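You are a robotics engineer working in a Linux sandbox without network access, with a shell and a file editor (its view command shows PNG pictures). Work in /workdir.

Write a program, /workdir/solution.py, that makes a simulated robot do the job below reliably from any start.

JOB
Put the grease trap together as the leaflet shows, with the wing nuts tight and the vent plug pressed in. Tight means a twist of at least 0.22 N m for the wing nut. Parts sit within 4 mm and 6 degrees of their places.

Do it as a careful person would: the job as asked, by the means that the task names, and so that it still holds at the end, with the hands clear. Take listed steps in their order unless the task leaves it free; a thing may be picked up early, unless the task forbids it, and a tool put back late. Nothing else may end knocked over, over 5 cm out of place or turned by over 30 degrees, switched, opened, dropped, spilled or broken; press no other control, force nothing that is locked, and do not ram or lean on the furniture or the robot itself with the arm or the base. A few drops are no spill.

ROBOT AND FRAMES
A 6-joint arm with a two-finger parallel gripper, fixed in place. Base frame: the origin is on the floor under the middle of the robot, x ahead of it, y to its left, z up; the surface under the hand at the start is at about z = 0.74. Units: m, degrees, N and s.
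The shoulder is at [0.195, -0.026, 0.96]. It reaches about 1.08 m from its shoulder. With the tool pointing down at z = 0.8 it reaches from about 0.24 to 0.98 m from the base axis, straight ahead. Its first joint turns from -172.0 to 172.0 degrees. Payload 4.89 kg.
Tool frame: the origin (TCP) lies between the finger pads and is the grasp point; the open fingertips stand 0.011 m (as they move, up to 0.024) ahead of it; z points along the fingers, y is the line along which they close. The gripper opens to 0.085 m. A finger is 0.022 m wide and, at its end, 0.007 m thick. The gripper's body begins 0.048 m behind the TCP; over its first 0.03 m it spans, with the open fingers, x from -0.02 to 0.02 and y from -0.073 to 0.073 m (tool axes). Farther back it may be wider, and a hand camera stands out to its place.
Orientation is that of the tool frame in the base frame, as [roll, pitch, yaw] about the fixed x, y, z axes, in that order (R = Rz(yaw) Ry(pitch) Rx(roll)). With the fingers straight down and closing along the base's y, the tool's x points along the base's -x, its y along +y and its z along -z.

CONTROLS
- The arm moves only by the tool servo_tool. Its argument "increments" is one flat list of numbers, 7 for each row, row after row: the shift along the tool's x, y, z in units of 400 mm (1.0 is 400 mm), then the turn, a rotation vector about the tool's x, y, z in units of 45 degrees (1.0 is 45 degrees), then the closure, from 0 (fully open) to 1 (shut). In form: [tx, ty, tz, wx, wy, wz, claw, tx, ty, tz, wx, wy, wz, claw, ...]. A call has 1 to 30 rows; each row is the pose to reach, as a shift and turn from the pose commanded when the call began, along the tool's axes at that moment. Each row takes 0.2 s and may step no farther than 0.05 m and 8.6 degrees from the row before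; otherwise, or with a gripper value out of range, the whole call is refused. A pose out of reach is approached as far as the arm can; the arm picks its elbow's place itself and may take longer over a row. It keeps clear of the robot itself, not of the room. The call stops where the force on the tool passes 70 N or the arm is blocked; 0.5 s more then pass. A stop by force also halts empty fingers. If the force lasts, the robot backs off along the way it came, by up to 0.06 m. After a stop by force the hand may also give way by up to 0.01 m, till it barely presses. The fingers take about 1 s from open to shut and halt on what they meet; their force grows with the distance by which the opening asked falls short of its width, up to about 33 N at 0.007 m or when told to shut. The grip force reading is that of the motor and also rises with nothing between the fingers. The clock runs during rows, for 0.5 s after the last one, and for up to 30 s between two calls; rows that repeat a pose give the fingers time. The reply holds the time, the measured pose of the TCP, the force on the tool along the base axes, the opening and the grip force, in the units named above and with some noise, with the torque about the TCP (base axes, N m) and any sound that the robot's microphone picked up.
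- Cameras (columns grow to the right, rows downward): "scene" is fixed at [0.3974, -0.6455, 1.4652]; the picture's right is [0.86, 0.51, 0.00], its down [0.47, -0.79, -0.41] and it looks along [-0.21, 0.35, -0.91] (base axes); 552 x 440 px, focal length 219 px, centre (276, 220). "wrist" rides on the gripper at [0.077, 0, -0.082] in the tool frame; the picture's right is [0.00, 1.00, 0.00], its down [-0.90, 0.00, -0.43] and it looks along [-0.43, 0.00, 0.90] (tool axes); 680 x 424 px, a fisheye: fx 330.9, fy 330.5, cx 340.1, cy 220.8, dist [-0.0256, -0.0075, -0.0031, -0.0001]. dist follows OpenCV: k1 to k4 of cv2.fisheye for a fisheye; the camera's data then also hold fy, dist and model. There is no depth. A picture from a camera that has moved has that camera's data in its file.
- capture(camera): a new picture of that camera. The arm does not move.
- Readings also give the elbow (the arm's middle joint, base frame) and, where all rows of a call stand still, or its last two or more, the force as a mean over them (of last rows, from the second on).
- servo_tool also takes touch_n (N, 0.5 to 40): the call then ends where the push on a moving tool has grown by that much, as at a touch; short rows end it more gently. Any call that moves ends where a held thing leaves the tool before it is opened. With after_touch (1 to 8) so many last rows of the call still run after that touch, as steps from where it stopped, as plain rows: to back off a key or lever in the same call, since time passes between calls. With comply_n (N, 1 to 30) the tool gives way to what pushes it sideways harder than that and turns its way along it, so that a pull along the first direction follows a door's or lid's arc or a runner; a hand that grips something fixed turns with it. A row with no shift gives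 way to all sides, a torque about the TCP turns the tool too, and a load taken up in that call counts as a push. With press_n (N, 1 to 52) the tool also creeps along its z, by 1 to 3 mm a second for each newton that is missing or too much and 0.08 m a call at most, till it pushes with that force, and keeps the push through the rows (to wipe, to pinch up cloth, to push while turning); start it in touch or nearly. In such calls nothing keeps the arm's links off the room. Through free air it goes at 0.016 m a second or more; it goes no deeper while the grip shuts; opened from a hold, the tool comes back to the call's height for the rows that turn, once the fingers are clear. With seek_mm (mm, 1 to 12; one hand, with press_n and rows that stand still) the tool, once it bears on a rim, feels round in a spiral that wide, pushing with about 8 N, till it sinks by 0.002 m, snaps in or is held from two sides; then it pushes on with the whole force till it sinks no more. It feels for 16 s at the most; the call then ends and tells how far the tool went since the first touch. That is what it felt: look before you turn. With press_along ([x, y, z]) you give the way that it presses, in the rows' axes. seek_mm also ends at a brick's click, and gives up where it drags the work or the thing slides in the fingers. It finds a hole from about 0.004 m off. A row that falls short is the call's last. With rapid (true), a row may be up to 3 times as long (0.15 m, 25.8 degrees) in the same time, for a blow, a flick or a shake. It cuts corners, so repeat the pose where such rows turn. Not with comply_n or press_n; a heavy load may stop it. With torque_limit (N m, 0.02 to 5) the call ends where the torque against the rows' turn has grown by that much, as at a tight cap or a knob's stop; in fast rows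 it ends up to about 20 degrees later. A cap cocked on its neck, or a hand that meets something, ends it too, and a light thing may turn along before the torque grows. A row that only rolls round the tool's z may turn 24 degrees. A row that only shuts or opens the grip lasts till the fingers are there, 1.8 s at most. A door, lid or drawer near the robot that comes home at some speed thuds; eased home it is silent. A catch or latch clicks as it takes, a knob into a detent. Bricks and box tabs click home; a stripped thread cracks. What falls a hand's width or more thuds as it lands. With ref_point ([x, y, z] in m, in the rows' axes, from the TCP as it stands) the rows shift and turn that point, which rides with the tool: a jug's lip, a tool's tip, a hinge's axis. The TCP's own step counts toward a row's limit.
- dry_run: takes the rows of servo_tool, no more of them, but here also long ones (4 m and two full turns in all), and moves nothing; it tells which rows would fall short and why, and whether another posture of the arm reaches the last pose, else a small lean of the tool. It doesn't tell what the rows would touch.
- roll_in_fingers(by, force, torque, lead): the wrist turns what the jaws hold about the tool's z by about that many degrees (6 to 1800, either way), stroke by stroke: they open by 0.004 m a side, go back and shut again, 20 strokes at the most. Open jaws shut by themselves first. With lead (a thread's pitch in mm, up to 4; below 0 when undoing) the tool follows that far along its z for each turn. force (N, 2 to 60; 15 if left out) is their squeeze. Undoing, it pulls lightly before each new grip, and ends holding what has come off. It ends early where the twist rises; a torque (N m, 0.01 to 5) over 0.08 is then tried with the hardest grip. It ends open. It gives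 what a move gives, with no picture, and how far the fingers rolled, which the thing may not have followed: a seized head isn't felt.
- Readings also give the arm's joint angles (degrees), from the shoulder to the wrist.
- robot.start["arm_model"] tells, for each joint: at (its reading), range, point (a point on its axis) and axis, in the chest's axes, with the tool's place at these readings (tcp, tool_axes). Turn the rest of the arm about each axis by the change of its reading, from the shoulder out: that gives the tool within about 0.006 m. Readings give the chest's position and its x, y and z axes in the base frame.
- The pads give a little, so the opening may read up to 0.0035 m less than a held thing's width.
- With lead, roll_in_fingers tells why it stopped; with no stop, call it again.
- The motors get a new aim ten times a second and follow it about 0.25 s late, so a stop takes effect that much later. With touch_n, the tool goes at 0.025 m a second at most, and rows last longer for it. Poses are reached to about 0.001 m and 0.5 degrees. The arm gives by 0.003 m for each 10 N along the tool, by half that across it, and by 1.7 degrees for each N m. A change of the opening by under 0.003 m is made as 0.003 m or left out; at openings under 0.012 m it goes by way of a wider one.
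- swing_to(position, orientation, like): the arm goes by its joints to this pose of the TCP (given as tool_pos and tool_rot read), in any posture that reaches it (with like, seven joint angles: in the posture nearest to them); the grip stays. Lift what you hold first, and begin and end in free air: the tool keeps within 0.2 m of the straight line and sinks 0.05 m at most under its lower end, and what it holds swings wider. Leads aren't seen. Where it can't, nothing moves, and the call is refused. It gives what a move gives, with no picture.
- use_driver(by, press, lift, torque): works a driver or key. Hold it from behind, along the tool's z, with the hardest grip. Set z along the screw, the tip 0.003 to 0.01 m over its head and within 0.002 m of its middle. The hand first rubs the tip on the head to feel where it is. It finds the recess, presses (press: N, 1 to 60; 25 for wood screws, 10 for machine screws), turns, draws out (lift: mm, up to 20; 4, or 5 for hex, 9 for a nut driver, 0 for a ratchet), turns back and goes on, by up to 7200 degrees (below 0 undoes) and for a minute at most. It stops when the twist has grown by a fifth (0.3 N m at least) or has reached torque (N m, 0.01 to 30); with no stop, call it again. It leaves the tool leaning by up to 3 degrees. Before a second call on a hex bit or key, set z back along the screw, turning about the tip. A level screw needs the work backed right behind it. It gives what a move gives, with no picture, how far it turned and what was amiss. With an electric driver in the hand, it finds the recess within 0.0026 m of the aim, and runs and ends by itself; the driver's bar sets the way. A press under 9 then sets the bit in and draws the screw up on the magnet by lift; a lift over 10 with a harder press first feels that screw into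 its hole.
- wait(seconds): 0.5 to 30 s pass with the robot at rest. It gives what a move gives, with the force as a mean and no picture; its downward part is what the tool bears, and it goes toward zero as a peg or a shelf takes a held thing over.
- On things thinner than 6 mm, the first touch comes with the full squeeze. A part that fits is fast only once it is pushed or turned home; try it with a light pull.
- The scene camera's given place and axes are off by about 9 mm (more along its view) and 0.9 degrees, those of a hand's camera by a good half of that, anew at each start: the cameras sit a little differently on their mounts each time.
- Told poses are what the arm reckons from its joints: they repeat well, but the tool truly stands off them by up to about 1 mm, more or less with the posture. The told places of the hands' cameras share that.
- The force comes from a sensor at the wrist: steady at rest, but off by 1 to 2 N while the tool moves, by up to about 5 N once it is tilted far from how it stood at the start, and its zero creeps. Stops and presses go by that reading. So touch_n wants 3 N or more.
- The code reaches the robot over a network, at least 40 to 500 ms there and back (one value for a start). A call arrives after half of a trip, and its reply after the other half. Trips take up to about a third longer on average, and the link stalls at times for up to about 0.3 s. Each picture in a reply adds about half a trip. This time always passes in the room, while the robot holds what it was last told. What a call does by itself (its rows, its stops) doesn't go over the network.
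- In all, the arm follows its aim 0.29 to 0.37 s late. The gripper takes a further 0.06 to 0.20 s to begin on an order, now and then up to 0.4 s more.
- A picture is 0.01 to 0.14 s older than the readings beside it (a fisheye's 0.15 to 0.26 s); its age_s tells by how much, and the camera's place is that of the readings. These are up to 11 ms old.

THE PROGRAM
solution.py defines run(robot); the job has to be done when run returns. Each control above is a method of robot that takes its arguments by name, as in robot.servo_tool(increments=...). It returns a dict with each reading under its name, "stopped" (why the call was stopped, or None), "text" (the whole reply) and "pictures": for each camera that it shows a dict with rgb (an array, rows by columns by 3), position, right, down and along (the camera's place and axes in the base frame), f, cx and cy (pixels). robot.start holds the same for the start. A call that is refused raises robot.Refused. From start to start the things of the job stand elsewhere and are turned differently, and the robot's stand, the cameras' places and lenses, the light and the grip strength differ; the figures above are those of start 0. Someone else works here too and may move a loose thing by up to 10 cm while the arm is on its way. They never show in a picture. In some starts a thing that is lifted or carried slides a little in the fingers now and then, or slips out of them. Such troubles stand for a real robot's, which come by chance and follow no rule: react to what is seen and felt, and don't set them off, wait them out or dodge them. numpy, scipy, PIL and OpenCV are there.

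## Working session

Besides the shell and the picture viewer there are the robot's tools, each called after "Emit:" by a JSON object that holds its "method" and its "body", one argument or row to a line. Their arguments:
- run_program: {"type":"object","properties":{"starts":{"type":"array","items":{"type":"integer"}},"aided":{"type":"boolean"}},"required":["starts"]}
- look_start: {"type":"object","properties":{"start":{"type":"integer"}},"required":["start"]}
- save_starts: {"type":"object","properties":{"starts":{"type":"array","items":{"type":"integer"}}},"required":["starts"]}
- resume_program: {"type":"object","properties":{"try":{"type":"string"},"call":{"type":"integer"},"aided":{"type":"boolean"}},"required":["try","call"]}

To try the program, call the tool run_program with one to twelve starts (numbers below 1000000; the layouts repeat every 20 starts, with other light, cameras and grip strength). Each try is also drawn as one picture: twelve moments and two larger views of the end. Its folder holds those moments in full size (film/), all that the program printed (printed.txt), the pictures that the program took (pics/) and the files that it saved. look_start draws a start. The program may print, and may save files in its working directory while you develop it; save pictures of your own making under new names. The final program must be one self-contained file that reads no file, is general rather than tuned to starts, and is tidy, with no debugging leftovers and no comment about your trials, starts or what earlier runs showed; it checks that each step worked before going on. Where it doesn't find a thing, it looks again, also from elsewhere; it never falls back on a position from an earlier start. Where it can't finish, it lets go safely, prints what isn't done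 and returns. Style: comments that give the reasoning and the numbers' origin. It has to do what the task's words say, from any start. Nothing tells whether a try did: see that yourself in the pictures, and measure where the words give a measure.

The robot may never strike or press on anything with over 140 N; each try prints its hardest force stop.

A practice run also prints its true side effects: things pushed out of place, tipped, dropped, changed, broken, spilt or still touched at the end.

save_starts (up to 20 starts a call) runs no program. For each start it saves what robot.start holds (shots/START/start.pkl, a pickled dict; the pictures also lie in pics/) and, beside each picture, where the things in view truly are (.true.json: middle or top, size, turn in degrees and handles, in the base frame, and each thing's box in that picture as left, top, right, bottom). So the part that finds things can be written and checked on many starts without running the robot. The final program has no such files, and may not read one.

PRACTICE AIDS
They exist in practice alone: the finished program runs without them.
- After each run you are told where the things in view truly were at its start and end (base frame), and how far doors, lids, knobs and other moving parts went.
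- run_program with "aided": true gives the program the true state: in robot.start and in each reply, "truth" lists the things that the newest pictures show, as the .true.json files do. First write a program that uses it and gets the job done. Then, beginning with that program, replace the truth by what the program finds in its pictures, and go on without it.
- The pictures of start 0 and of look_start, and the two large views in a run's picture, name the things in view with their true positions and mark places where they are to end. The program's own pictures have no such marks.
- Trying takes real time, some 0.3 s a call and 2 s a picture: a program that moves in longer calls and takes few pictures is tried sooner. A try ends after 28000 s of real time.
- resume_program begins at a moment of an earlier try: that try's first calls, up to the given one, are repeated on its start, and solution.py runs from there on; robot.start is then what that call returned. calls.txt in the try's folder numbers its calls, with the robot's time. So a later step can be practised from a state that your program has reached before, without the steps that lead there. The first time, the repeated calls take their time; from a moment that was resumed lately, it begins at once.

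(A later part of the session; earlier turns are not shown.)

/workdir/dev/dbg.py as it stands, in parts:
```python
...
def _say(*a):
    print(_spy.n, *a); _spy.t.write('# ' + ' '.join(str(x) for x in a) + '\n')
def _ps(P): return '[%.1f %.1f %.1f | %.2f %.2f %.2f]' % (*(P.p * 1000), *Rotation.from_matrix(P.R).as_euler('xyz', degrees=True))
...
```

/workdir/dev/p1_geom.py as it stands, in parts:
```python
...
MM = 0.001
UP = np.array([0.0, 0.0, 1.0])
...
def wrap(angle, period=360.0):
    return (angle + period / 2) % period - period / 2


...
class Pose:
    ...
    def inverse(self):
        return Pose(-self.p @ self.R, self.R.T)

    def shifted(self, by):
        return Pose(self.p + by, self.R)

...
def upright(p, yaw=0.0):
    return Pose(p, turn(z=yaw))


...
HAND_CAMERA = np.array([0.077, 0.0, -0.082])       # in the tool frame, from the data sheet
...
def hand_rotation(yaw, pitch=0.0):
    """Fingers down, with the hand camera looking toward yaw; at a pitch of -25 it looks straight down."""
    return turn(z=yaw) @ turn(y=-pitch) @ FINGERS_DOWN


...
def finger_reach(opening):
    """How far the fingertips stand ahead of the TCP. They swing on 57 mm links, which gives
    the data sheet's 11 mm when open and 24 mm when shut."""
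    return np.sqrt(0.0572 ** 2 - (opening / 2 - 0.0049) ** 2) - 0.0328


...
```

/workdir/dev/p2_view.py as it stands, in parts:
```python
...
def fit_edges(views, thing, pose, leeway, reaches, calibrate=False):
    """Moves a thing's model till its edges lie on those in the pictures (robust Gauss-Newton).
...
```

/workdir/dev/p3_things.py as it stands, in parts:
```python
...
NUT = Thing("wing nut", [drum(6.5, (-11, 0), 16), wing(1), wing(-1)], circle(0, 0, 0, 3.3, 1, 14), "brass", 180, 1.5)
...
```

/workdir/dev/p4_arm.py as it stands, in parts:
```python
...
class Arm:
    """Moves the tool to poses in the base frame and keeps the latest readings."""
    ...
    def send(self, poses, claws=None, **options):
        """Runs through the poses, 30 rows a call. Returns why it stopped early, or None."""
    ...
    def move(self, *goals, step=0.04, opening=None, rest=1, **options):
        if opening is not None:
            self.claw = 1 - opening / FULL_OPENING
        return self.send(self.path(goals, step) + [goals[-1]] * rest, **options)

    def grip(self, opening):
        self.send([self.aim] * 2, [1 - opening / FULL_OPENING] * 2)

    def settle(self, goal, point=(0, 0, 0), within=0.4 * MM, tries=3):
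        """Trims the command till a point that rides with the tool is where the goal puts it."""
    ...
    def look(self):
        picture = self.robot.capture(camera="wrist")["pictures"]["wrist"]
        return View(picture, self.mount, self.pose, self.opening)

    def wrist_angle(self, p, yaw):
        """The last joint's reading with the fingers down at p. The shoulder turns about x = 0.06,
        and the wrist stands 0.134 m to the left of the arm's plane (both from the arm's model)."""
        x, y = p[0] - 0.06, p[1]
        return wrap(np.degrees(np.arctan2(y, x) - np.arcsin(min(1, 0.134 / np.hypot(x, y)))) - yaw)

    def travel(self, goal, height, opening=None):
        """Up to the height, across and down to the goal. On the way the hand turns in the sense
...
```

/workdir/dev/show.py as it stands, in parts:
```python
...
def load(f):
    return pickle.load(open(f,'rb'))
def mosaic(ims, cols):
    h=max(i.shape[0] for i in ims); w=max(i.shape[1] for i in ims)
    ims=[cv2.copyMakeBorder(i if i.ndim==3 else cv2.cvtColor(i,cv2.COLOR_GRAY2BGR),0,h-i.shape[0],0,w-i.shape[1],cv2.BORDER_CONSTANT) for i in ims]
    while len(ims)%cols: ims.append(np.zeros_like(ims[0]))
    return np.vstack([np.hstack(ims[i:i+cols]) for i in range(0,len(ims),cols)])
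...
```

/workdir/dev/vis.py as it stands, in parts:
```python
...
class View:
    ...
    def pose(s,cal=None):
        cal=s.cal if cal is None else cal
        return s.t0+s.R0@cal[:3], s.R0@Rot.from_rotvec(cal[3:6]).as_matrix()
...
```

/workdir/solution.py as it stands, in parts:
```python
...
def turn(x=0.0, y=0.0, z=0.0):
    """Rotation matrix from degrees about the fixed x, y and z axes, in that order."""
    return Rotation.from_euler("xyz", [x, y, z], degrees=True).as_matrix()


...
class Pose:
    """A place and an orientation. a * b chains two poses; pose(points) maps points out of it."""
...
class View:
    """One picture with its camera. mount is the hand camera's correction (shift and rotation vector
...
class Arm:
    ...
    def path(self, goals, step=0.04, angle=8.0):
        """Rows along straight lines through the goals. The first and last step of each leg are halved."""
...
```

View /workdir/v/a.png

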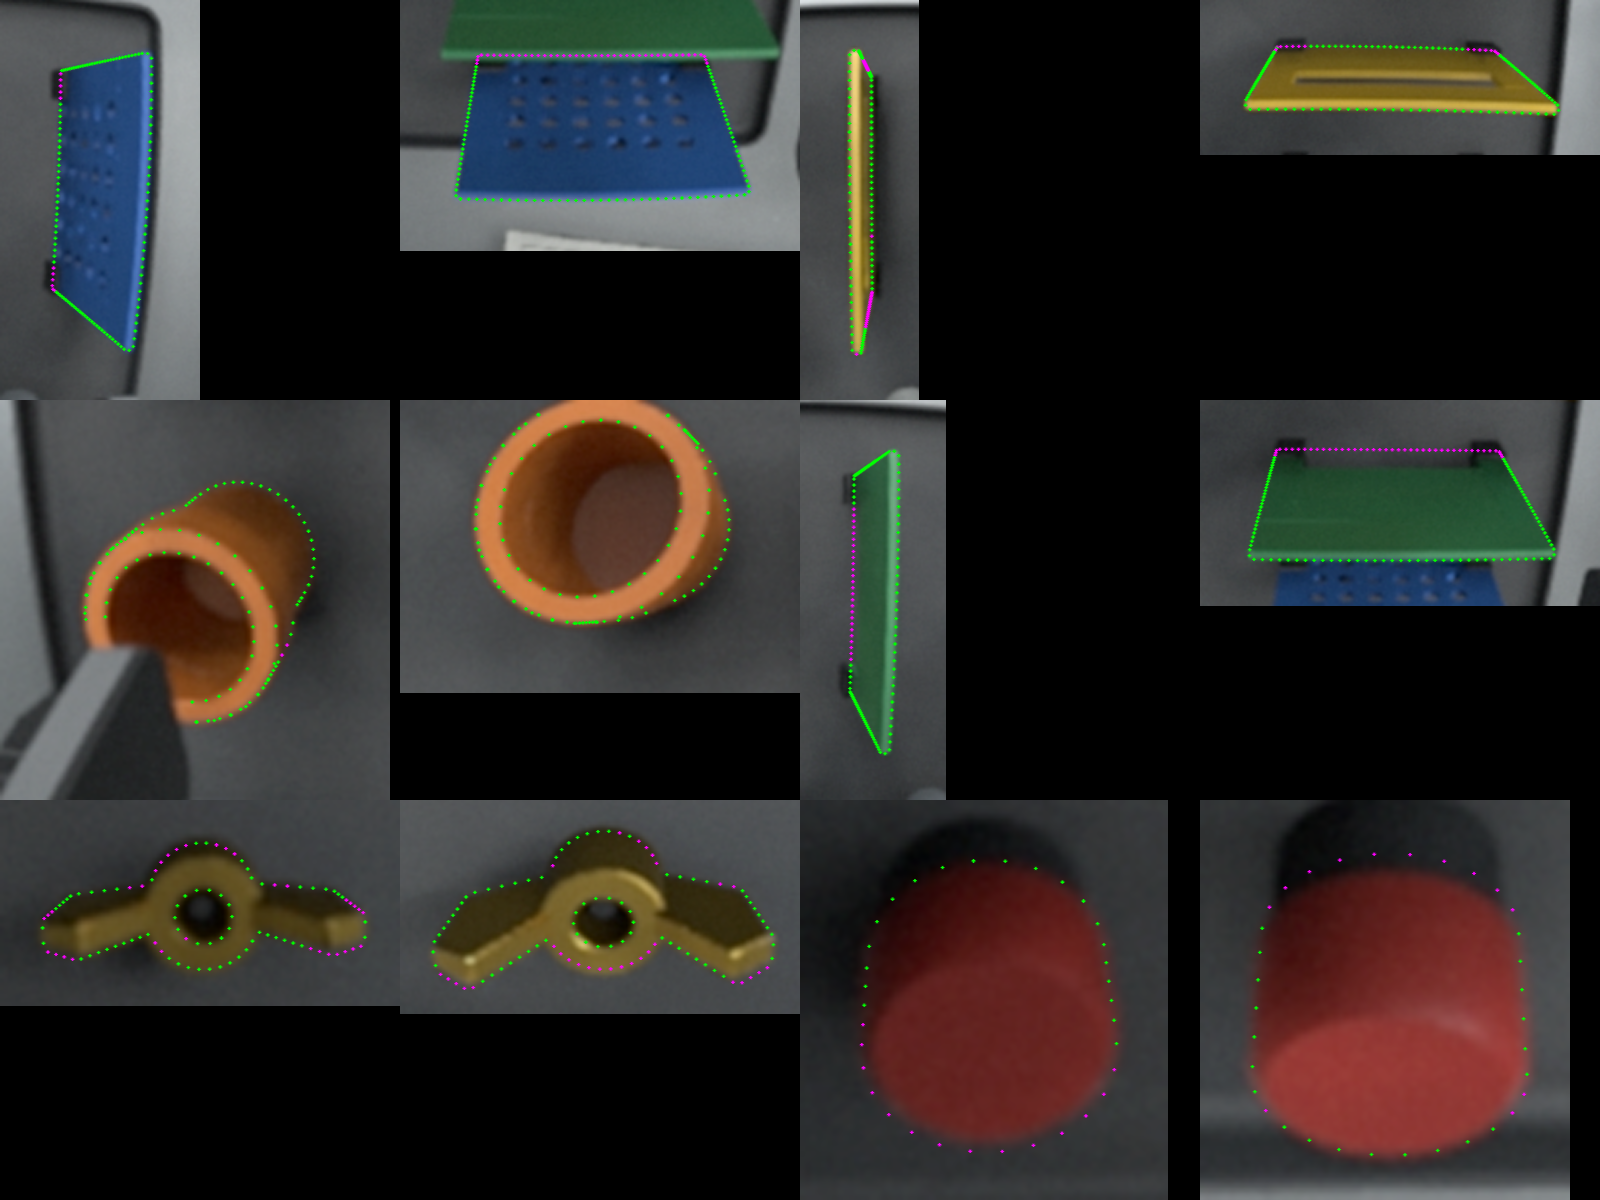

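```bash
cd /workdir; sed -i 's/^def run(robot):\n    a = Arm/&/' solution.py
```

```text
(no output)
```

Emit:
{"method": "run_program", "body": {
  "starts": [10],
  "aided": true
}}

```text
start 10: the program ran to its end; ended at 318 s after 188 calls; force stops 0; side effects: none; picture: runs/005_start10/film.png
truly, at the start (base frame, m): grease trap tank middle [0.557, 0.006, 0.806], turned 9.0 degrees; blue baffle middle [0.668, -0.232, 0.791], turned 8.0 degrees; yellow baffle middle [0.549, -0.247, 0.791], turned 8.0 degrees; green baffle middle [0.608, -0.24, 0.791], turned 8.0 degrees; strainer basket middle [0.461, -0.234, 0.789], turned -82.0 degrees; skimming cup middle [0.475, -0.338, 0.776], turned -82.0 degrees; inlet pipe middle [0.669, -0.352, 0.771], turned -82.0 degrees; outlet pipe middle [0.585, -0.364, 0.786], turned -82.0 degrees; trap lid middle [0.565, 0.389, 0.771], turned -9.0 degrees; wing nut middle [0.485, 0.188, 0.754], turned -160.0 degrees; wing nut middle [0.555, 0.234, 0.754], turned -89.0 degrees; wing nut middle [0.615, 0.236, 0.754], turned -89.0 degrees; wing nut middle [0.675, 0.237, 0.754], turned -89.0 degrees; vent plug middle [0.735, 0.239, 0.758], turned -89.0 degrees; grease trap leaflet middle [0.897, -0.055, 0.873], turned -94.0 degrees; grease trap parts tray middle [0.56, -0.291, 0.752], turned -82.0 degrees
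truly, at the end (base frame, m): grease trap tank middle [0.557, 0.006, 0.806], turned 9.0 degrees; outlet pipe middle [0.658, 0.021, 0.802], turned 8.0 degrees; trap lid middle [0.557, 0.006, 0.871], turned 9.0 degrees; wing nut middle [0.485, 0.188, 0.754], turned -160.0 degrees; wing nut middle [0.555, 0.234, 0.754], turned -89.0 degrees; wing nut middle [0.615, 0.236, 0.754], turned -89.0 degrees; wing nut middle [0.675, 0.237, 0.754], turned -89.0 degrees; grease trap parts tray middle [0.613, 0.316, 0.748], turned -89.0 degrees; grease trap leaflet middle [0.897, -0.055, 0.873], turned -94.0 degrees; grease trap parts tray middle [0.56, -0.291, 0.752], turned -82.0 degrees
.3 35.5 | -179.62 -0.13 -179.84] 0.9393939393939394 66
182 above [-0.5 0.7 26.7 | -0.02 0.43 -0.12]
184 seated [0.5 0.7 3.3 | 0.08 0.13 -0.12]
188 lid [0.0 1.0 2.6 | -0.10 -0.23 -0.11] 0.7944444444444444 180
188 [{'name': 'grease trap tank', 'centre': [0.557, 0.006, 0.806], 'size': [0.304, 0.144, 0.132], 'yaw': 9.0, 'tilt': 0, 'foot_top_z': [0.74, 0.872]}, {'name': 'blue baffle', 'centre': [0.483, -0.005, 0.797], 'size': [0.003, 0.107, 0.095], 'yaw': 8.0, 'tilt': 0, 'foot_top_z': [0.75, 0.845]}, {'name': 'yellow baffle', 'centre': [0.553, 0.006, 0.797], 'size': [0.003, 0.107, 0.095], 'yaw': 9.0, 'tilt': 0, 'foot_top_z': [0.75, 0.845]}, {'name': 'green baffle', 'centre': [0.63, 0.018, 0.797], 'size': [0.003, 0.107, 0.095], 'yaw': 8.0, 'tilt': 0, 'foot_top_z': [0.75, 0.845]}, {'name': 'strainer basket', 'centre': [0.518, 0.001, 0.795], 'size': [0.056, 0.056, 0.09], 'yaw': 9.0, 'tilt': 0, 'foot_top_z': [0.75, 0.84]}, {'name': 'skimming cup', 'centre': [0.593, 0.012, 0.807], 'size': [0.055, 0.055, 0.065], 'yaw': 8.0, 'tilt': 0, 'foot_top_z': [0.775, 0.84]}, {'name': 'inlet pipe', 'centre': [0.456,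 -0.009, 0.817], 'size': [0.036, 0.034, 0.054], 'yaw': 8.0, 'tilt': 0, 'foot_top_z': [0.79, 0.844]}, {'name': 'outlet pipe', 'centre': [0.658, 0.021, 0.802], 'size': [0.036, 0.034, 0.084], 'yaw': 8.0, 'tilt': 0, 'foot_top_z': [0.76, 0.844]}, {'name': 'trap lid', 'centre': [0.557, 0.006, 0.871], 'size': [0.296, 0.144, 0.034], 'yaw': 9.0, 'tilt': 0, 'foot_top_z': [0.854, 0.888]}, {'name': 'wing nut', 'centre': [0.485, 0.188, 0.754], 'size': [0.036, 0.013, 0.021], 'yaw': -160.0, 'tilt': 0, 'foot_top_z': [0.744, 0.765]}, {'name': 'wing nut', 'centre': [0.555, 0.234, 0.754], 'size': [0.036, 0.013, 0.021], 'yaw': -89.0, 'tilt': 0, 'foot_top_z': [0.744, 0.765]}, {'name': 'wing nut', 'centre': [0.615, 0.236, 0.754], 'size': [0.036, 0.013, 0.021], 'yaw': -89.0, 'tilt': 0, 'foot_top_z': [0.744, 0.765]}, {'name': 'wing nut', 'centre': [0.675, 0.237, 0.754], 'size': [0.036, 0.013, 0.021], 'yaw': -89.0, 'tilt': 0, 'foot_top_z': [0.744, 0.765]}, {'name': 'vent plug', 'centre': [0.735, 0.239, 0.758], 'size': [0.024, 0.024, 0.024], 'yaw': -89.0, 'tilt': 0, 'foot_top_z': [0.746, 0.77]}, {'name': 'grease trap parts tray', 'centre': [0.613, 0.316, 0.748], 'size': [0.27, 0.33, 0.016], 'yaw': -89.0, 'tilt': 0, 'foot_top_z': [0.74, 0.756]}, {'name': 'grease trap leaflet', 'centre': [0.897, -0.055, 0.873], 'size': [0.42, 0.193, 0.265], 'yaw': -94.0, 'tilt': 0, 'foot_top_z': [0.74, 1.005]}]
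```

```bash
cd /workdir; R=$(ls -d runs/*/ | tail -1); echo $R; cut -c1-200 $R/printed.txt
```

```text
runs/005_start10/
8 tank [556.2 6.8 852.7 | 0.00 0.00 8.46] 0.9711815561959655 [ 0.0002  0.0072  0.0053  0.0092 -0.0012  0.0066]
12 blue baffle [667.4 -230.9 837.8 | -0.00 0.02 7.43] 1.0 212
19 held [0.1 -0.4 6.3 | 180.00 -0.02 90.07] [-0.2 -0.2 5.9 | -179.63 -0.01 90.18] 1.0 93
21 tank [556.7 6.1 852.8 | 0.00 0.00 8.51] 0.9728260869565217 184
24 seated [-74.8 -0.3 -9.0 | 0.10 0.02 -0.13]
31 yellow baffle [548.5 -246.8 837.6 | 0.00 -0.05 7.47] 1.0 212
37 held [-0.0 0.2 6.8 | -179.80 -0.05 90.03] [-0.4 -0.3 6.2 | -179.52 0.01 90.13] 1.0 93
39 tank [556.6 6.2 852.7 | 0.00 0.00 8.45] 0.9619565217391305 184
44 seated [-2.7 0.4 -3.7 | 0.10 -0.05 -0.09]
51 green baffle [607.9 -238.6 838.3 | 0.00 -0.18 7.51] 1.0 276
60 held [0.7 -0.1 6.6 | -179.70 0.28 90.09] [0.1 -0.4 6.3 | -179.37 0.10 90.13] 1.0 93
62 tank [556.4 6.8 852.6 | 0.00 0.00 8.48] 0.9836956521739131 184
68 seated [74.6 0.5 -0.5 | 0.30 -0.48 0.05]
75 strainer basket [460.8 -233.2 833.3 | 0.00 0.00 -82.59] 0.9629629629629629 216
84 held [-0.4 -0.5 4.7 | 179.80 -0.10 -179.71] [-0.8 -0.3 5.0 | -179.68 -0.86 -179.84] 0.8023255813953488 86
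86 tank [556.7 6.8 852.6 | 0.00 0.00 8.36] 0.8623188405797102 138
92 seated [-39.3 -0.5 -13.7 | -0.20 -0.20 -0.15]
99 skimming cup [474.8 -337.1 808.7 | 0.00 0.00 -82.00] 0.9573643410852714 258
106 held [-0.2 -0.1 6.1 | -179.90 0.00 179.90] [-0.5 -0.4 7.1 | 179.94 0.03 179.90] 0.734375 128
108 tank [558.2 7.2 852.6 | 0.00 0.00 8.42] 0.74 100
114 seated [35.9 -0.9 -13.0 | -0.10 0.40 -0.06]
121 inlet pipe [668.3 -351.4 798.1 | 0.00 0.00 -82.00] 0.9765625 128
130 held [-0.2 -0.2 7.5 | 179.90 0.00 180.00] [-0.2 -0.4 7.3 | -179.63 -0.37 180.00] 0.7407407407407407 54
132 tank [556.6 6.2 852.6 | 0.00 0.00 8.41] 0.9859154929577465 71
138 seated [-102.1 -0.8 -8.8 | -0.20 -0.30 0.04]
145 outlet pipe [584.1 -363.0 827.1 | 0.00 0.00 -82.00] 0.890625 128
151 held [-0.1 -0.1 7.5 | -180.00 0.10 -179.90] [0.5 0.0 6.4 | -179.64 -0.05 -179.90] 0.8518518518518519 54
153 tank [556.3 6.8 852.6 | 0.00 0.00 8.47] 0.897196261682243 107
159 seated [101.7 -0.8 -9.5 | 0.10 0.00 0.14]
164 [{'name': 'grease trap tank', 'centre': [0.557, 0.006, 0.806], 'size': [0.304, 0.144, 0.132], 'yaw': 9.0, 'tilt': 0, 'foot_top_z': [0.74, 0.872]}, {'name': 'blue baffle', 'centre': [0.483, -0.005,
168 lid [564.0 390.8 755.4 | 0.61 0.56 -9.15] 0.8823529411764706 391
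176 held [0.1 -0.1 35.6 | -179.89 0.14 179.95] [1.4 1.2 35.5 | -179.67 0.05 -179.83] 0.8656716417910447 67
178 held [0.1 -0.1 35.6 | -179.89 0.14 179.95] [-0.0 1.3 35.5 | -179.62 -0.13 -179.84] 0.9393939393939394 66
182 above [-0.5 0.7 26.7 | -0.02 0.43 -0.12]
184 seated [0.5 0.7 3.3 | 0.08 0.13 -0.12]
188 lid [0.0 1.0 2.6 | -0.10 -0.23 -0.11] 0.7944444444444444 180
188 [{'name': 'grease trap tank', 'centre': [0.557, 0.006, 0.806], 'size': [0.304, 0.144, 0.132], 'yaw': 9.0, 'tilt': 0, 'foot_top_z': [0.74, 0.872]}, {'name': 'blue baffle', 'centre': [0.483, -0.005,
```

```bash
cd /workdir; R=runs/005_start10; sed -n '14,52p;64,76p' $R/calls.log | cut -c1-330; grep -n "^18[0-8]\|^17[2-6]" $R/calls.log | cut -c1-330
```

```text
# blue baffle [667.4 -230.9 837.8 | -0.00 0.02 7.43] 1.0 212
13 t24.3 r2  p[0.6669, -0.2306, 0.8646] [-180.0, 0.0, 97.5] F[0.4, 0.1, 0.1] M[-0.01, 0.06, 0.03] w0.0197 g0.1 j49.8 
14 t25.6 r2  p[0.6678, -0.2308, 0.8636] [-180.0, 0.0, 97.5] F[0.1, 0.3, 0.1] M[-0.04, 0.02, 0.01] w0.0197 g0.0 j49.9 
15 t27.5 r2 {'touch_n': 6} p[0.6679, -0.231, 0.8441] [-180.0, 0.0, 97.5] F[0.3, 0.4, 0.3] M[-0.05, 0.05, 0.02] w0.0197 g0.2 j49.9 
16 t29.5 r2  p[0.6679, -0.2309, 0.8441] [-180.0, 0.0, 97.5] F[0.19, 0.22, 0.46] M[-0.04, 0.04, 0.02] w0.0027 g22.8 j49.8 
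17 t31.1 r4  p[0.6676, -0.2308, 0.8643] [-180.0, 0.0, 97.5] F[0.4, 0.1, -1.0] M[-0.02, 0.05, -0.02] w0.0027 g23.2 j49.9 
18 t33.0 r5  p[0.6676, -0.2308, 0.9639] [-180.0, 0.0, 97.5] F[0.1, 0.4, -1.3] M[-0.05, 0.01, -0.01] w0.0027 g22.5 j49.9 
19 capture {'camera': 'wrist'} 
# held [0.1 -0.4 6.3 | 180.00 -0.02 90.07] [-0.2 -0.2 5.9 | -179.63 -0.01 90.18] 1.0 93
20 t36.8 r12  p[0.4826, -0.0046, 0.9856] [180.0, -0.1, 98.4] F[0.18, 0.26, -0.33] M[-0.01, 0.07, 0.01] w0.0027 g22.6 j62.5 
21 capture {'camera': 'wrist'} 
# tank [556.7 6.1 852.8 | 0.00 0.00 8.51] 0.9728260869565217 184
22 t38.5 r2  p[0.4827, -0.0045, 0.9474] [179.9, -0.1, 98.4] F[-0.2, 0.2, 0.0] M[-0.02, -0.04, 0.01] w0.0027 g22.8 j62.4 
23 t43.6 r4 {'touch_n': 6} p[0.4827, -0.0046, 0.85] [179.9, -0.1, 98.4] F[-0.3, 0.1, 1.4] M[-0.01, -0.04, 0.03] w0.0027 g23.2 j62.4 stopped in row 4: the force on the tool changed by as much as was asked; the commanded pose now lies on the row's line, as far along as the tool got
24 t44.9 r0 {'seconds': 0.5} p[0.4827, -0.0046, 0.85] [180.0, -0.1, 98.4] F[-0.13, 0.25, 0.55] M[-0.05, 0.05, 0.01] w0.0027 g22.5 j62.5 
# seated [-74.8 -0.3 -9.0 | 0.10 0.02 -0.13]
25 t46.4 r2  p[0.4827, -0.0046, 0.85] [180.0, -0.1, 98.4] F[-0.13, 0.34, 0.38] M[-0.03, 0.0, 0.02] w0.0159 g0.1 j62.5 
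26 t48.1 r4  p[0.4825, -0.0043, 0.9299] [180.0, -0.1, 98.4] F[0.0, 0.1, -0.9] M[-0.01, 0.01, -0.01] w0.0159 g0.0 j62.5 
27 capture {'camera': 'wrist'} 
28 t52.4 r15  p[0.5499, -0.255, 0.9383] [-179.9, -9.9, 98.0] F[0.2, 0.4, -0.1] M[-0.04, 0.03, 0.02] w0.02 g0.0 j37.3 
29 capture {'camera': 'wrist'} 
30 t54.5 r4  p[0.5488, -0.2467, 0.8858] [180.0, 0.1, 98.0] F[0.5, -0.1, 0.1] M[0.02, 0.08, 0.01] w0.02 g0.1 j41.1 
31 capture {'camera': 'wrist'} 
# yellow baffle [548.5 -246.8 837.6 | 0.00 -0.05 7.47] 1.0 212
32 t56.3 r2  p[0.5482, -0.2467, 0.8642] [179.9, 0.1, 97.4] F[0.6, -0.2, 0.1] M[0.04, 0.09, 0.02] w0.02 g0.1 j41.6 
33 t58.2 r2 {'touch_n': 6} p[0.5482, -0.2469, 0.8443] [179.9, 0.2, 97.5] F[0.2, 0.3, 0.0] M[-0.05, 0.02, 0.02] w0.02 g0.1 j41.6 
34 t60.1 r2  p[0.5482, -0.2468, 0.8444] [179.9, 0.2, 97.5] F[-0.02, 0.13, 0.03] M[0.01, 0.0, 0.04] w0.0027 g22.1 j41.6 
35 t61.9 r4  p[0.5482, -0.2464, 0.864] [179.9, 0.2, 97.5] F[0.3, 0.4, -0.9] M[-0.06, 0.03, -0.01] w0.0027 g23.0 j41.6 
36 t63.8 r5  p[0.5482, -0.2465, 0.9639] [179.9, 0.2, 97.5] F[0.2, 0.3, -0.7] M[-0.04, 0.03, 0.0] w0.0027 g22.8 j41.6 
37 capture {'camera': 'wrist'} 
# held [-0.0 0.2 6.8 | -179.80 -0.05 90.03] [-0.4 -0.3 6.2 | -179.52 0.01 90.13] 1.0 93
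38 t67.3 r11  p[0.5529, 0.0071, 0.986] [179.9, 0.1, 98.4] F[-0.06, 0.22, -0.61] M[0.02, 0.02, 0.0] w0.0027 g22.5 j66.6 
39 capture {'camera': 'wrist'} 
# tank [556.6 6.2 852.7 | 0.00 0.00 8.45] 0.9619565217391305 184
40 t69.1 r2  p[0.5528, 0.0069, 0.9478] [179.8, 0.1, 98.4] F[-0.4, 0.4, 0.0] M[-0.04, -0.05, 0.03] w0.0027 g23.3 j66.6 
41 t70.4 r2  p[0.5528, 0.0059, 0.9475] [-179.6, 0.0, 98.4] F[-0.4, 0.8, -0.2] M[-0.11, -0.05, 0.02] w0.0027 g23.1 j66.6 
42 t71.7 r2  p[0.5529, 0.0068, 0.9484] [179.9, 0.1, 98.4] F[-0.2, 0.8, 0.1] M[-0.1, -0.02, 0.0] w0.0027 g22.8 j66.6 
43 t76.7 r4 {'touch_n': 6} p[0.5531, 0.0067, 0.8558] [179.8, 0.1, 98.4] F[-0.3, 0.3, 1.3] M[-0.01, -0.07, 0.01] w0.0027 g23.2 j66.6 stopped in row 4: the force on the tool changed by as much as was asked; the commanded pose now lies on the row's line, as far along as the tool got
44 t77.9 r0 {'seconds': 0.5} p[0.5532, 0.0067, 0.8558] [179.9, 0.1, 98.4] F[-0.61, 0.21, 0.66] M[-0.01, -0.01, 0.01] w0.0027 g22.9 j66.6 
54 t92.2 r2  p[0.6079, -0.238, 0.8651] [179.7, 0.0, 97.2] F[-0.1, 0.1, 0.0] M[-0.01, 0.0, 0.0] w0.02 g0.1 j46.2 
55 t93.5 r2  p[0.6077, -0.2389, 0.865] [-179.8, 0.3, 97.6] F[0.3, 0.3, 0.3] M[-0.03, 0.05, 0.01] w0.02 g0.0 j45.9 
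56 t95.4 r2 {'touch_n': 6} p[0.6081, -0.2393, 0.8449] [-179.9, 0.3, 97.6] F[-0.1, 0.8, 0.5] M[-0.09, -0.01, 0.01] w0.02 g0.1 j45.9 
57 t97.5 r2  p[0.6081, -0.2393, 0.8449] [-179.9, 0.3, 97.6] F[-0.11, 0.58, 0.52] M[-0.12, -0.05, 0.01] w0.0027 g22.9 j45.9 
58 t99.2 r4  p[0.6077, -0.2391, 0.8644] [-179.8, 0.2, 97.6] F[-0.4, 0.3, -0.4] M[-0.05, -0.05, 0.01] w0.0027 g23.3 j45.9 
59 t101.1 r5  p[0.6081, -0.2388, 0.9646] [-179.8, 0.2, 97.6] F[0.1, 0.2, -0.4] M[-0.04, 0.01, -0.01] w0.0027 g22.3 j46.0 
60 capture {'camera': 'wrist'} 
# held [0.7 -0.1 6.6 | -179.70 0.28 90.09] [0.1 -0.4 6.3 | -179.37 0.10 90.13] 1.0 93
61 t104.7 r11  p[0.6312, 0.0175, 0.9848] [-179.8, -0.1, 98.6] F[-0.09, 0.18, -0.15] M[0.1, -0.04, 0.01] w0.0027 g22.7 j69.6 
62 capture {'camera': 'wrist'} 
# tank [556.4 6.8 852.6 | 0.00 0.00 8.48] 0.9836956521739131 184
63 t106.5 r2  p[0.6303, 0.0172, 0.9475] [-179.8, -0.1, 98.6] F[0.3, 0.0, 0.3] M[0.0, 0.06, 0.02] w0.0027 g22.7 j69.5 
64 t107.7 r2  p[0.6312, 0.0171, 0.9476] [-179.7, -0.1, 98.6] F[0.0, 0.8, 0.7] M[-0.12, 0.01, 0.01] w0.0027 g23.0 j69.6 
203:172 t290.1 r4 {'touch_n': 6} p[0.5644, 0.3906, 0.7921] [179.5, -0.7, 170.7] F[0.1, 0.4, 0.5] M[-0.07, 0.03, 0.02] w0.0348 g0.0 j34.6 
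204:173 t292.0 r2  p[0.5645, 0.3905, 0.791] [179.5, -0.7, 170.8] F[0.22, 0.18, 0.93] M[0.05, -0.08, 0.02] w0.0159 g27.8 j34.6 
205:174 t293.7 r4  p[0.5641, 0.3904, 0.811] [179.6, -0.7, 170.7] F[-0.1, 0.1, -4.2] M[-0.01, 0.0, -0.01] w0.0159 g27.4 j34.6 
206:175 t295.7 r6  p[0.5648, 0.3905, 0.941] [179.6, -0.7, 170.7] F[0.0, -0.2, -4.4] M[0.04, 0.03, -0.01] w0.0159 g28.1 j34.6 
207:176 capture {'camera': 'wrist'} 
213:180 t302.9 r2  p[0.5567, 0.0052, 0.9153] [-179.5, 0.2, -171.5] F[-0.2, 0.5, -3.3] M[-0.08, 0.0, 0.01] w0.0159 g28.4 j-23.3 
214:181 t304.2 r2  p[0.5559, 0.0054, 0.9151] [-179.5, 0.2, -171.5] F[0.6, 0.6, -3.4] M[-0.09, 0.11, 0.0] w0.0159 g27.5 j-23.3 
215:182 t305.5 r2  p[0.5559, 0.0063, 0.9149] [-179.6, -0.3, -171.5] F[0.3, 0.6, -3.1] M[-0.08, 0.07, 0.01] w0.0159 g28.1 j-23.2 
217:183 t307.8 r1 {'touch_n': 8} p[0.5567, 0.0064, 0.8915] [-179.7, 0.0, -171.5] F[0.2, 0.9, -1.4] M[-0.03, 0.22, -0.03] w0.0159 g27.5 j-23.3 stopped in row 1: the force on the tool changed by as much as was asked; the commanded pose now lies on the row's line, as far along as the tool got
218:184 t309.0 r0 {'seconds': 0.5} p[0.5567, 0.0064, 0.8915] [-179.7, 0.0, -171.5] F[0.13, 0.56, -2.58] M[-0.03, 0.02, 0.01] w0.0159 g28.3 j-23.3 
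220:185 t310.7 r2  p[0.5554, 0.0062, 0.8913] [-179.7, 0.0, -171.5] F[0.16, 0.69, -0.15] M[-0.1, 0.01, 0.01] w0.0351 g0.1 j-23.3 
221:186 t312.4 r4  p[0.556, 0.0064, 0.9518] [-179.7, 0.0, -171.5] F[-0.4, 0.6, 0.0] M[-0.08, -0.05, -0.01] w0.0351 g0.0 j-23.3 
222:187 t317.3 r16  p[0.5508, 0.0389, 0.9463] [179.9, -24.9, -80.8] F[-0.1, 0.8, 0.8] M[-0.05, 0.01, 0.04] w0.0853 g0.1 j-99.3 
223:188 capture {'camera': 'wrist'} 
```

```bash
cd /workdir; R=runs/005_start10; stat -c '%y %n' $R/solution.py $R/log.pkl $R/film.png $R/pics/000_scene.png $R; cat > dev/lg.py <<'EOF'
import pickle,glob,sys
sys.path.insert(0,'/workdir'); sys.path.insert(0,'/workdir/dev')
def readlog(run):
    d=glob.glob(f'/workdir/runs/{run}*')[0] if not str(run).startswith('/') else run
    out=[]
    with open(d+'/log.pkl','rb') as f:
        while True:
            try: out.append(pickle.load(f))
            except EOFError: return out
def logview(S,log,n,mount):
    k=n
    while 'tool_pos' not in log[k][2]: k-=1
    r=log[k][2]
    return S.View(log[n][2]['pictures']['wrist'],mount,S.Pose(r['tool_pos'],S.turn(*r['tool_rot'])),r['gripper_width'])
if __name__=='__main__':
    import cv2
    from show import mosaic
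    log=readlog(sys.argv[1]); cols=int(sys.argv[2]); sc=float(sys.argv[3]); ims=[]
    for n in map(int,sys.argv[4:]):
        im=list(log[n][2]['pictures'].values())[-1]['rgb'][:,:,::-1].copy(); im=cv2.resize(im,None,fx=sc,fy=sc,interpolation=cv2.INTER_CUBIC if sc>1 else cv2.INTER_AREA)
        cv2.putText(im,str(n),(5,20),0,0.7,(0,255,255),2); ims.append(im)
    cv2.imwrite('/workdir/v/a.png',mosaic(ims,cols))
EOF
python3 dev/lg.py 005 3 0.9 21 39 86 108 132 153 164 178 188
```

```text
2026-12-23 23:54:44.457962565 +0000 runs/005_start10/solution.py
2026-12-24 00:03:05.001201398 +0000 runs/005_start10/log.pkl
1970-01-01 00:00:00.000000000 +0000 runs/005_start10/film.png
1970-01-01 00:00:00.000000000 +0000 runs/005_start10/pics/000_scene.png
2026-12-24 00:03:28.381202384 +0000 runs/005_start10
```

View /workdir/v/a.png

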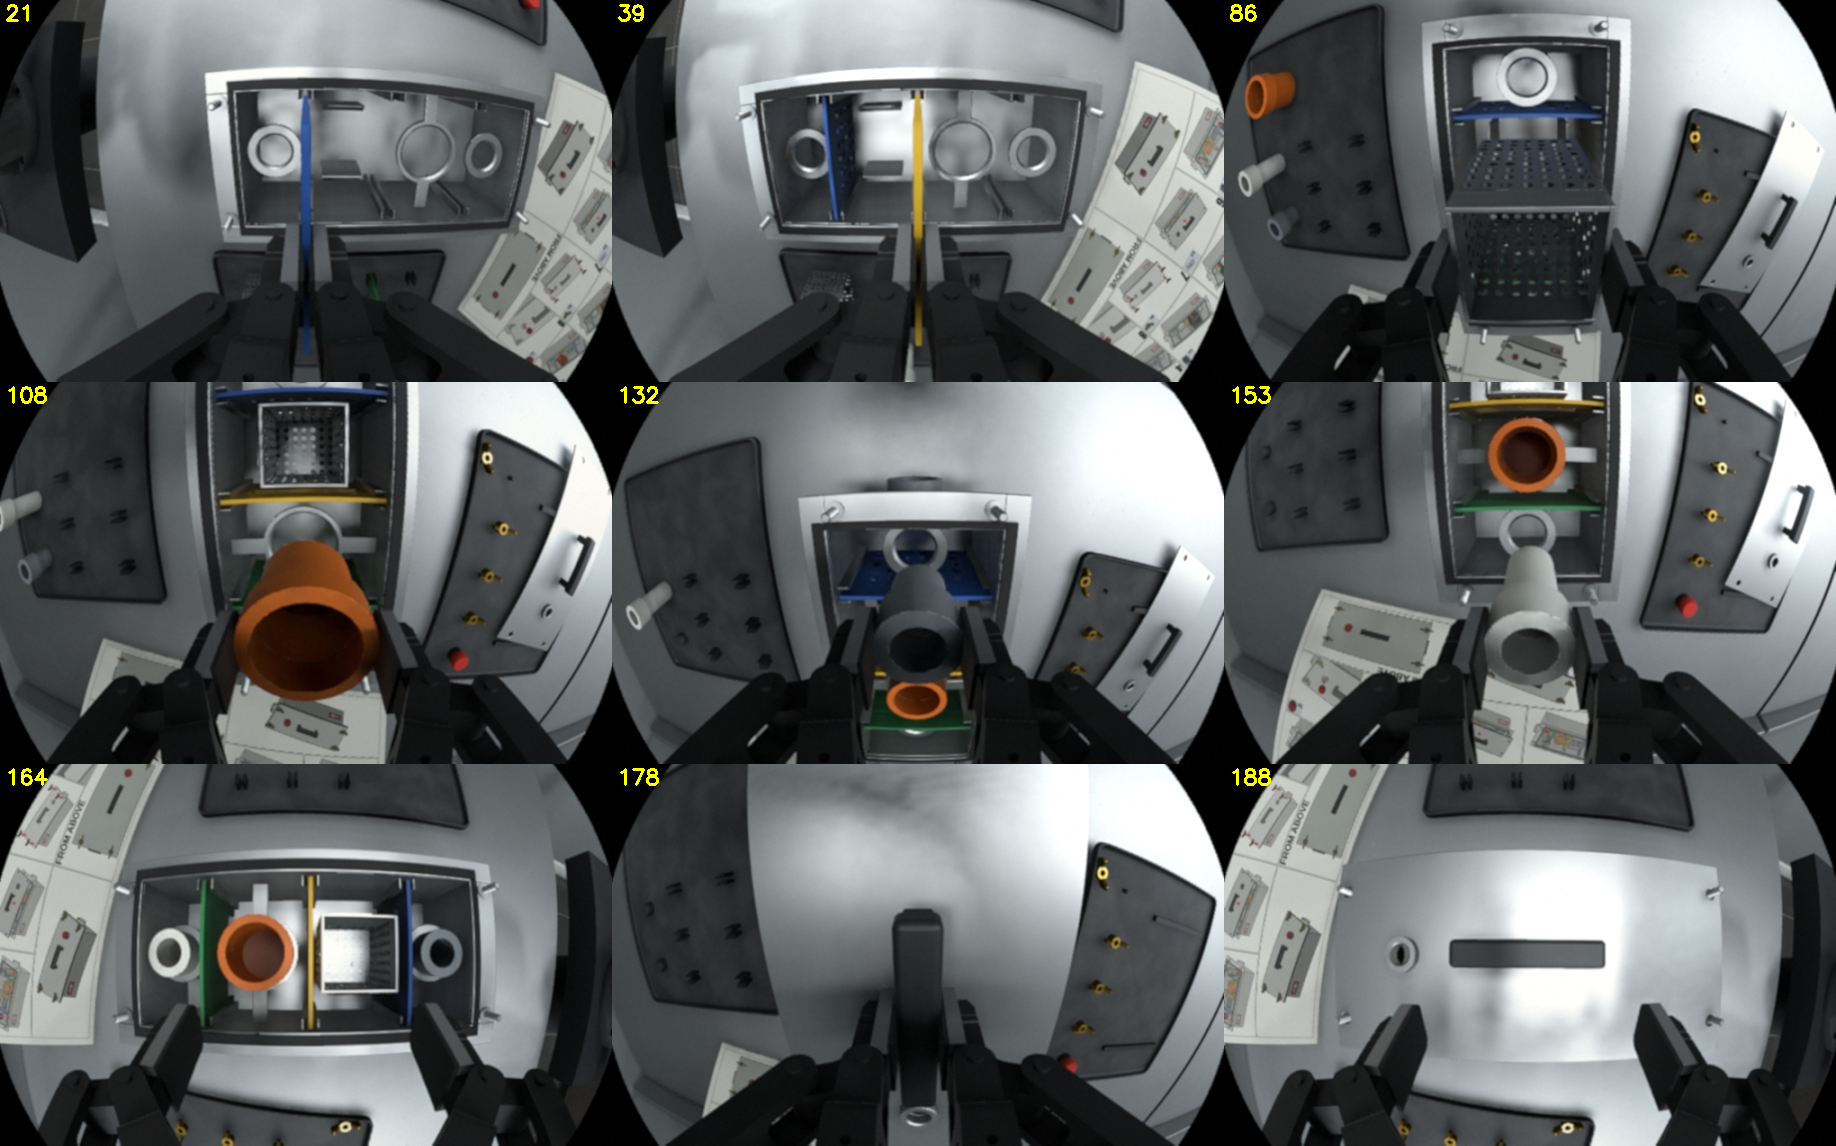

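```bash
cd /workdir/dev; cat > e4.py <<'EOF'

def eye_pose(target, dist, yaw, pitch):
    R = hand_rotation(yaw, pitch)
    return Pose(np.asarray(target) - R @ (np.array([-0.43, 0, 0.903]) * dist + HAND_CAMERA), R)
def easy(a, p, yaw, period):
    return min((yaw + k * period for k in range(int(360 // period))), key=lambda y: abs(a.wrist_angle(p, y)))
def run(robot):
    a = Arm(robot); a.mount[:] = [0.0002, 0.00626, 0.00464, 0.00525, -0.00162, 0.00336]
    tank = upright([0.5562, 0.00675, 0.853], 8.6)
    P = upright([0.555, 0.235, 0.755], -89)
    yaw = easy(a, P.p, P.yaw, 180)
    a.travel(eye_pose(P.p, 0.16, yaw, -15), 0.93, 0.03); v1 = a.look()
    G = Pose(P.p + UP * (finger_reach(0.013) - 0.008), hand_rotation(yaw))
    a.move(G.shifted(UP * 0.025)); v2 = a.look()
    f = fit_edges([v1, v2], NUT, P, (3, 3, 3, 0, 0, 5), (8, 5, 3, 2)); P = f.pose; _say('nut', _ps(P), f.support, f.count)
    yaw += wrap(P.yaw - yaw, 180)
    G = Pose(P.p + UP * (finger_reach(0.013) - 0.008), hand_rotation(yaw))
    a.move(a.aim.shifted(G.p - a.pose.p), touch_n=6); a.grip(0); held = a.pose.inverse() * P
    a.move(a.aim.shifted(UP * 0.02), step=0.01, rest=0); v = a.look()
    f = fit_edges([v], NUT, a.pose * held, (2, 1, 2, 2, 2, 10), (8, 5, 3, 2))
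    _say('held', _ps(held), _ps(a.pose.inverse() * f.pose), f.support, f.count)
    stud = tank(np.array([138, 48, 17]) * MM)
    yaw = a.wrist_angle(stud, 0) + 165
    R = hand_rotation(yaw); G = Pose(stud - R @ held([0, 0, -0.011]), R)
    a.travel(G.shifted(UP * 0.02), 0.93); a.look()
    a.move(G.shifted(UP * 0.005)); a.settle(G.shifted(UP * 0.005), held.p, tries=1); a.look()
    def st(s): 
        n = tank.inverse() * a.pose * held
        _say(s, 'foot', np.round(n([0, 0, -0.011]) * 1000, 1), 'j6', a.joints[-1], 'F', a.force, 'M', a.reply['moment'])
    st('above')
    a.move(a.aim.shifted(-UP * 0.02), touch_n=5, rest=0); st('touch'); a.look()
    def roll(deg, dz=0, claws=None, rate=24, **kw):
        n = int(np.ceil(abs(deg) / rate - 1e-9))
        return a.send([a.aim * Pose([0, 0, dz * k / n], turn(z=deg * k / n)) for k in range(1, n + 1)], **kw)
    for k in range(3):
        roll(110, press_n=4, torque_limit=0.15); st('turned')
    a.look()
    for k in range(26):
        a.grip(0.046); roll(-180); a.grip(0); st('regrip')
        s = roll(180, press_n=3, torque_limit=0.15); st('turned')
        if k % 4 == 0: a.look()
        if s: break
    a.look(); _say([t for t in _spy.truth if 'nut' in t['name']])
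EOF
cat p1_geom.py p2_view.py p3_things.py p4_arm.py e4.py dbg.py > ../solution.py; python3 -m py_compile ../solution.py
```

```text
(no output)
```

Emit:
{"method": "resume_program", "body": {
  "try": "005_start10",
  "call": 187,
  "aided": true
}}

```text
start 10: the program ran to its end; ended at 413 s after 50 calls; force stops 0; side effects: trap lid is still touched; trap nut1 is still touched; picture: runs/006_start10/film.png
truly, at the start (base frame, m): grease trap tank middle [0.557, 0.006, 0.806], turned 9.0 degrees; blue baffle middle [0.668, -0.232, 0.791], turned 8.0 degrees; yellow baffle middle [0.549, -0.247, 0.791], turned 8.0 degrees; green baffle middle [0.608, -0.24, 0.791], turned 8.0 degrees; strainer basket middle [0.461, -0.234, 0.789], turned -82.0 degrees; skimming cup middle [0.475, -0.338, 0.776], turned -82.0 degrees; inlet pipe middle [0.669, -0.352, 0.771], turned -82.0 degrees; outlet pipe middle [0.585, -0.364, 0.786], turned -82.0 degrees; trap lid middle [0.565, 0.389, 0.771], turned -9.0 degrees; wing nut middle [0.485, 0.188, 0.754], turned -160.0 degrees; wing nut middle [0.555, 0.234, 0.754], turned -89.0 degrees; wing nut middle [0.615, 0.236, 0.754], turned -89.0 degrees; wing nut middle [0.675, 0.237, 0.754], turned -89.0 degrees; vent plug middle [0.735, 0.239, 0.758], turned -89.0 degrees; grease trap leaflet middle [0.897, -0.055, 0.873], turned -94.0 degrees; grease trap parts tray middle [0.56, -0.291, 0.752], turned -82.0 degrees
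truly, at the end (base frame, m): grease trap tank middle [0.557, 0.006, 0.806], turned 9.0 degrees; outlet pipe middle [0.658, 0.021, 0.802], turned 8.0 degrees; trap lid middle [0.558, 0.006, 0.871], turned 8.0 degrees; wing nut middle [0.485, 0.188, 0.754], turned -160.0 degrees; wing nut middle [0.686, 0.074, 0.87], turned -5.0 degrees; wing nut middle [0.615, 0.236, 0.754], turned -89.0 degrees; wing nut middle [0.675, 0.237, 0.754], turned -89.0 degrees; vent plug middle [0.735, 0.239, 0.758], turned -89.0 degrees; grease trap leaflet middle [0.897, -0.055, 0.873], turned -94.0 degrees; grease trap parts tray middle [0.613, 0.316, 0.748], turned -89.0 degrees; grease trap parts tray middle [0.56, -0.291, 0.752], turned -82.0 degrees
4 nut [554.6 235.1 755.9 | 0.00 0.00 -88.53] 0.748792270531401 207
8 held [-0.1 -0.1 16.4 | -180.00 -0.10 -0.57] [-1.0 0.5 17.6 | 179.64 0.88 -0.30] 0.6986301369863014 73
13 above foot [138.5  47.7  22.3] j6 -165.2 F [ 0.1  0.5 -0.3] M [-0.08, 0.03, 0.0]
14 touch foot [138.3  47.5  18.2] j6 -165.2 F [ 0.2  0.3 -0.8] M [-0.03, 0.03, 0.0]
16 turned foot [138.6  47.3  10.8] j6 -55.1 F [1.1 0.7 2.7] M [-0.02, 0.01, 0.05]
17 turned foot [138.2  46.3  10.3] j6 55.3 F [-0.4 -2.1  4.8] M [-0.21, 0.07, 0.05]
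18 turned foot [137.5  47.1  10.1] j6 165.6 F [-0.2 -2.3  3.3] M [-0.03, 0.01, 0.03]
22 regrip foot [138.3  47.    9.1] j6 -14.9 F [-0.06 -0.82  0.2 ] M [-0.07, -0.07, -0.01]
23 turned foot [137.7  47.3   8.6] j6 165.0 F [ 0.3 -3.1  2.1] M [-0.06, 0.1, 0.03]
27 regrip foot [138.3  47.1   7.3] j6 -15.0 F [ 0.21 -0.32 -0.11] M [-0.13, -0.01, 0.0]
28 turned foot [137.8  47.2   6.9] j6 165.2 F [ 0.1 -3.   2.1] M [-0.12, 0.05, 0.04]
31 regrip foot [138.9  47.1   5.8] j6 -14.9 F [-0.08 -0.57 -0.06] M [-0.1, -0.01, 0.01]
32 turned foot [137.2  47.4   5.1] j6 165.1 F [-1.2 -2.9  3.3] M [-0.05, 0.07, 0.01]
35 regrip foot [138.2  47.1   4.2] j6 -14.8 F [ 0.   -0.75 -0.31] M [-0.15, -0.04, 0.0]
36 turned foot [138.   47.3   3.7] j6 165.2 F [-1.4 -3.1  3. ] M [-0.09, -0.07, 0.03]
39 regrip foot [138.5  47.    3. ] j6 -14.8 F [ 0.2  -0.6  -0.09] M [-0.13, 0.0, 0.0]
40 turned foot [137.8  47.1   2.5] j6 165.2 F [-0.1 -2.5  2.8] M [-0.08, 0.16, 0.02]
44 regrip foot [138.1  46.9   1.5] j6 -14.8 F [ 0.36 -0.62  0.13] M [-0.17, 0.03, -0.01]
45 turned foot [137.7  47.3   0.8] j6 165.3 F [-0.3 -2.6  3.2] M [-0.08, 0.03, 0.06]
48 regrip foot [138.4  47.1   0.9] j6 -15.0 F [ 0.32 -0.56  1.69] M [-0.17, 0.0, -0.02]
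49 turned foot [138.4  47.    0.9] j6 1.0 F [ 0.7  0.5 -0.2] M [-0.14, 0.01, -0.05]
50 [{'name': 'wing nut', 'centre': [0.485, 0.188, 0.754], 'size': [0.036, 0.013, 0.021], 'yaw': -160.0, 'tilt': 0, 'foot_top_z': [0.744, 0.765]}, {'name': 'wing nut', 'centre': [0.686, 0.074, 0.87], 'size': [0.036, 0.013, 0.021], 'yaw': -5.0, 'tilt': 0, 'foot_top_z': [0.859, 0.88]}, {'name': 'wing nut', 'centre': [0.615, 0.236, 0.754], 'size': [0.036, 0.013, 0.021], 'yaw': -89.0, 'tilt': 0, 'foot_top_z': [0.744, 0.765]}, {'name': 'wing nut', 'centre': [0.675, 0.237, 0.754], 'size': [0.036, 0.013, 0.021], 'yaw': -89.0, 'tilt': 0, 'foot_top_z': [0.744, 0.765]}]
```

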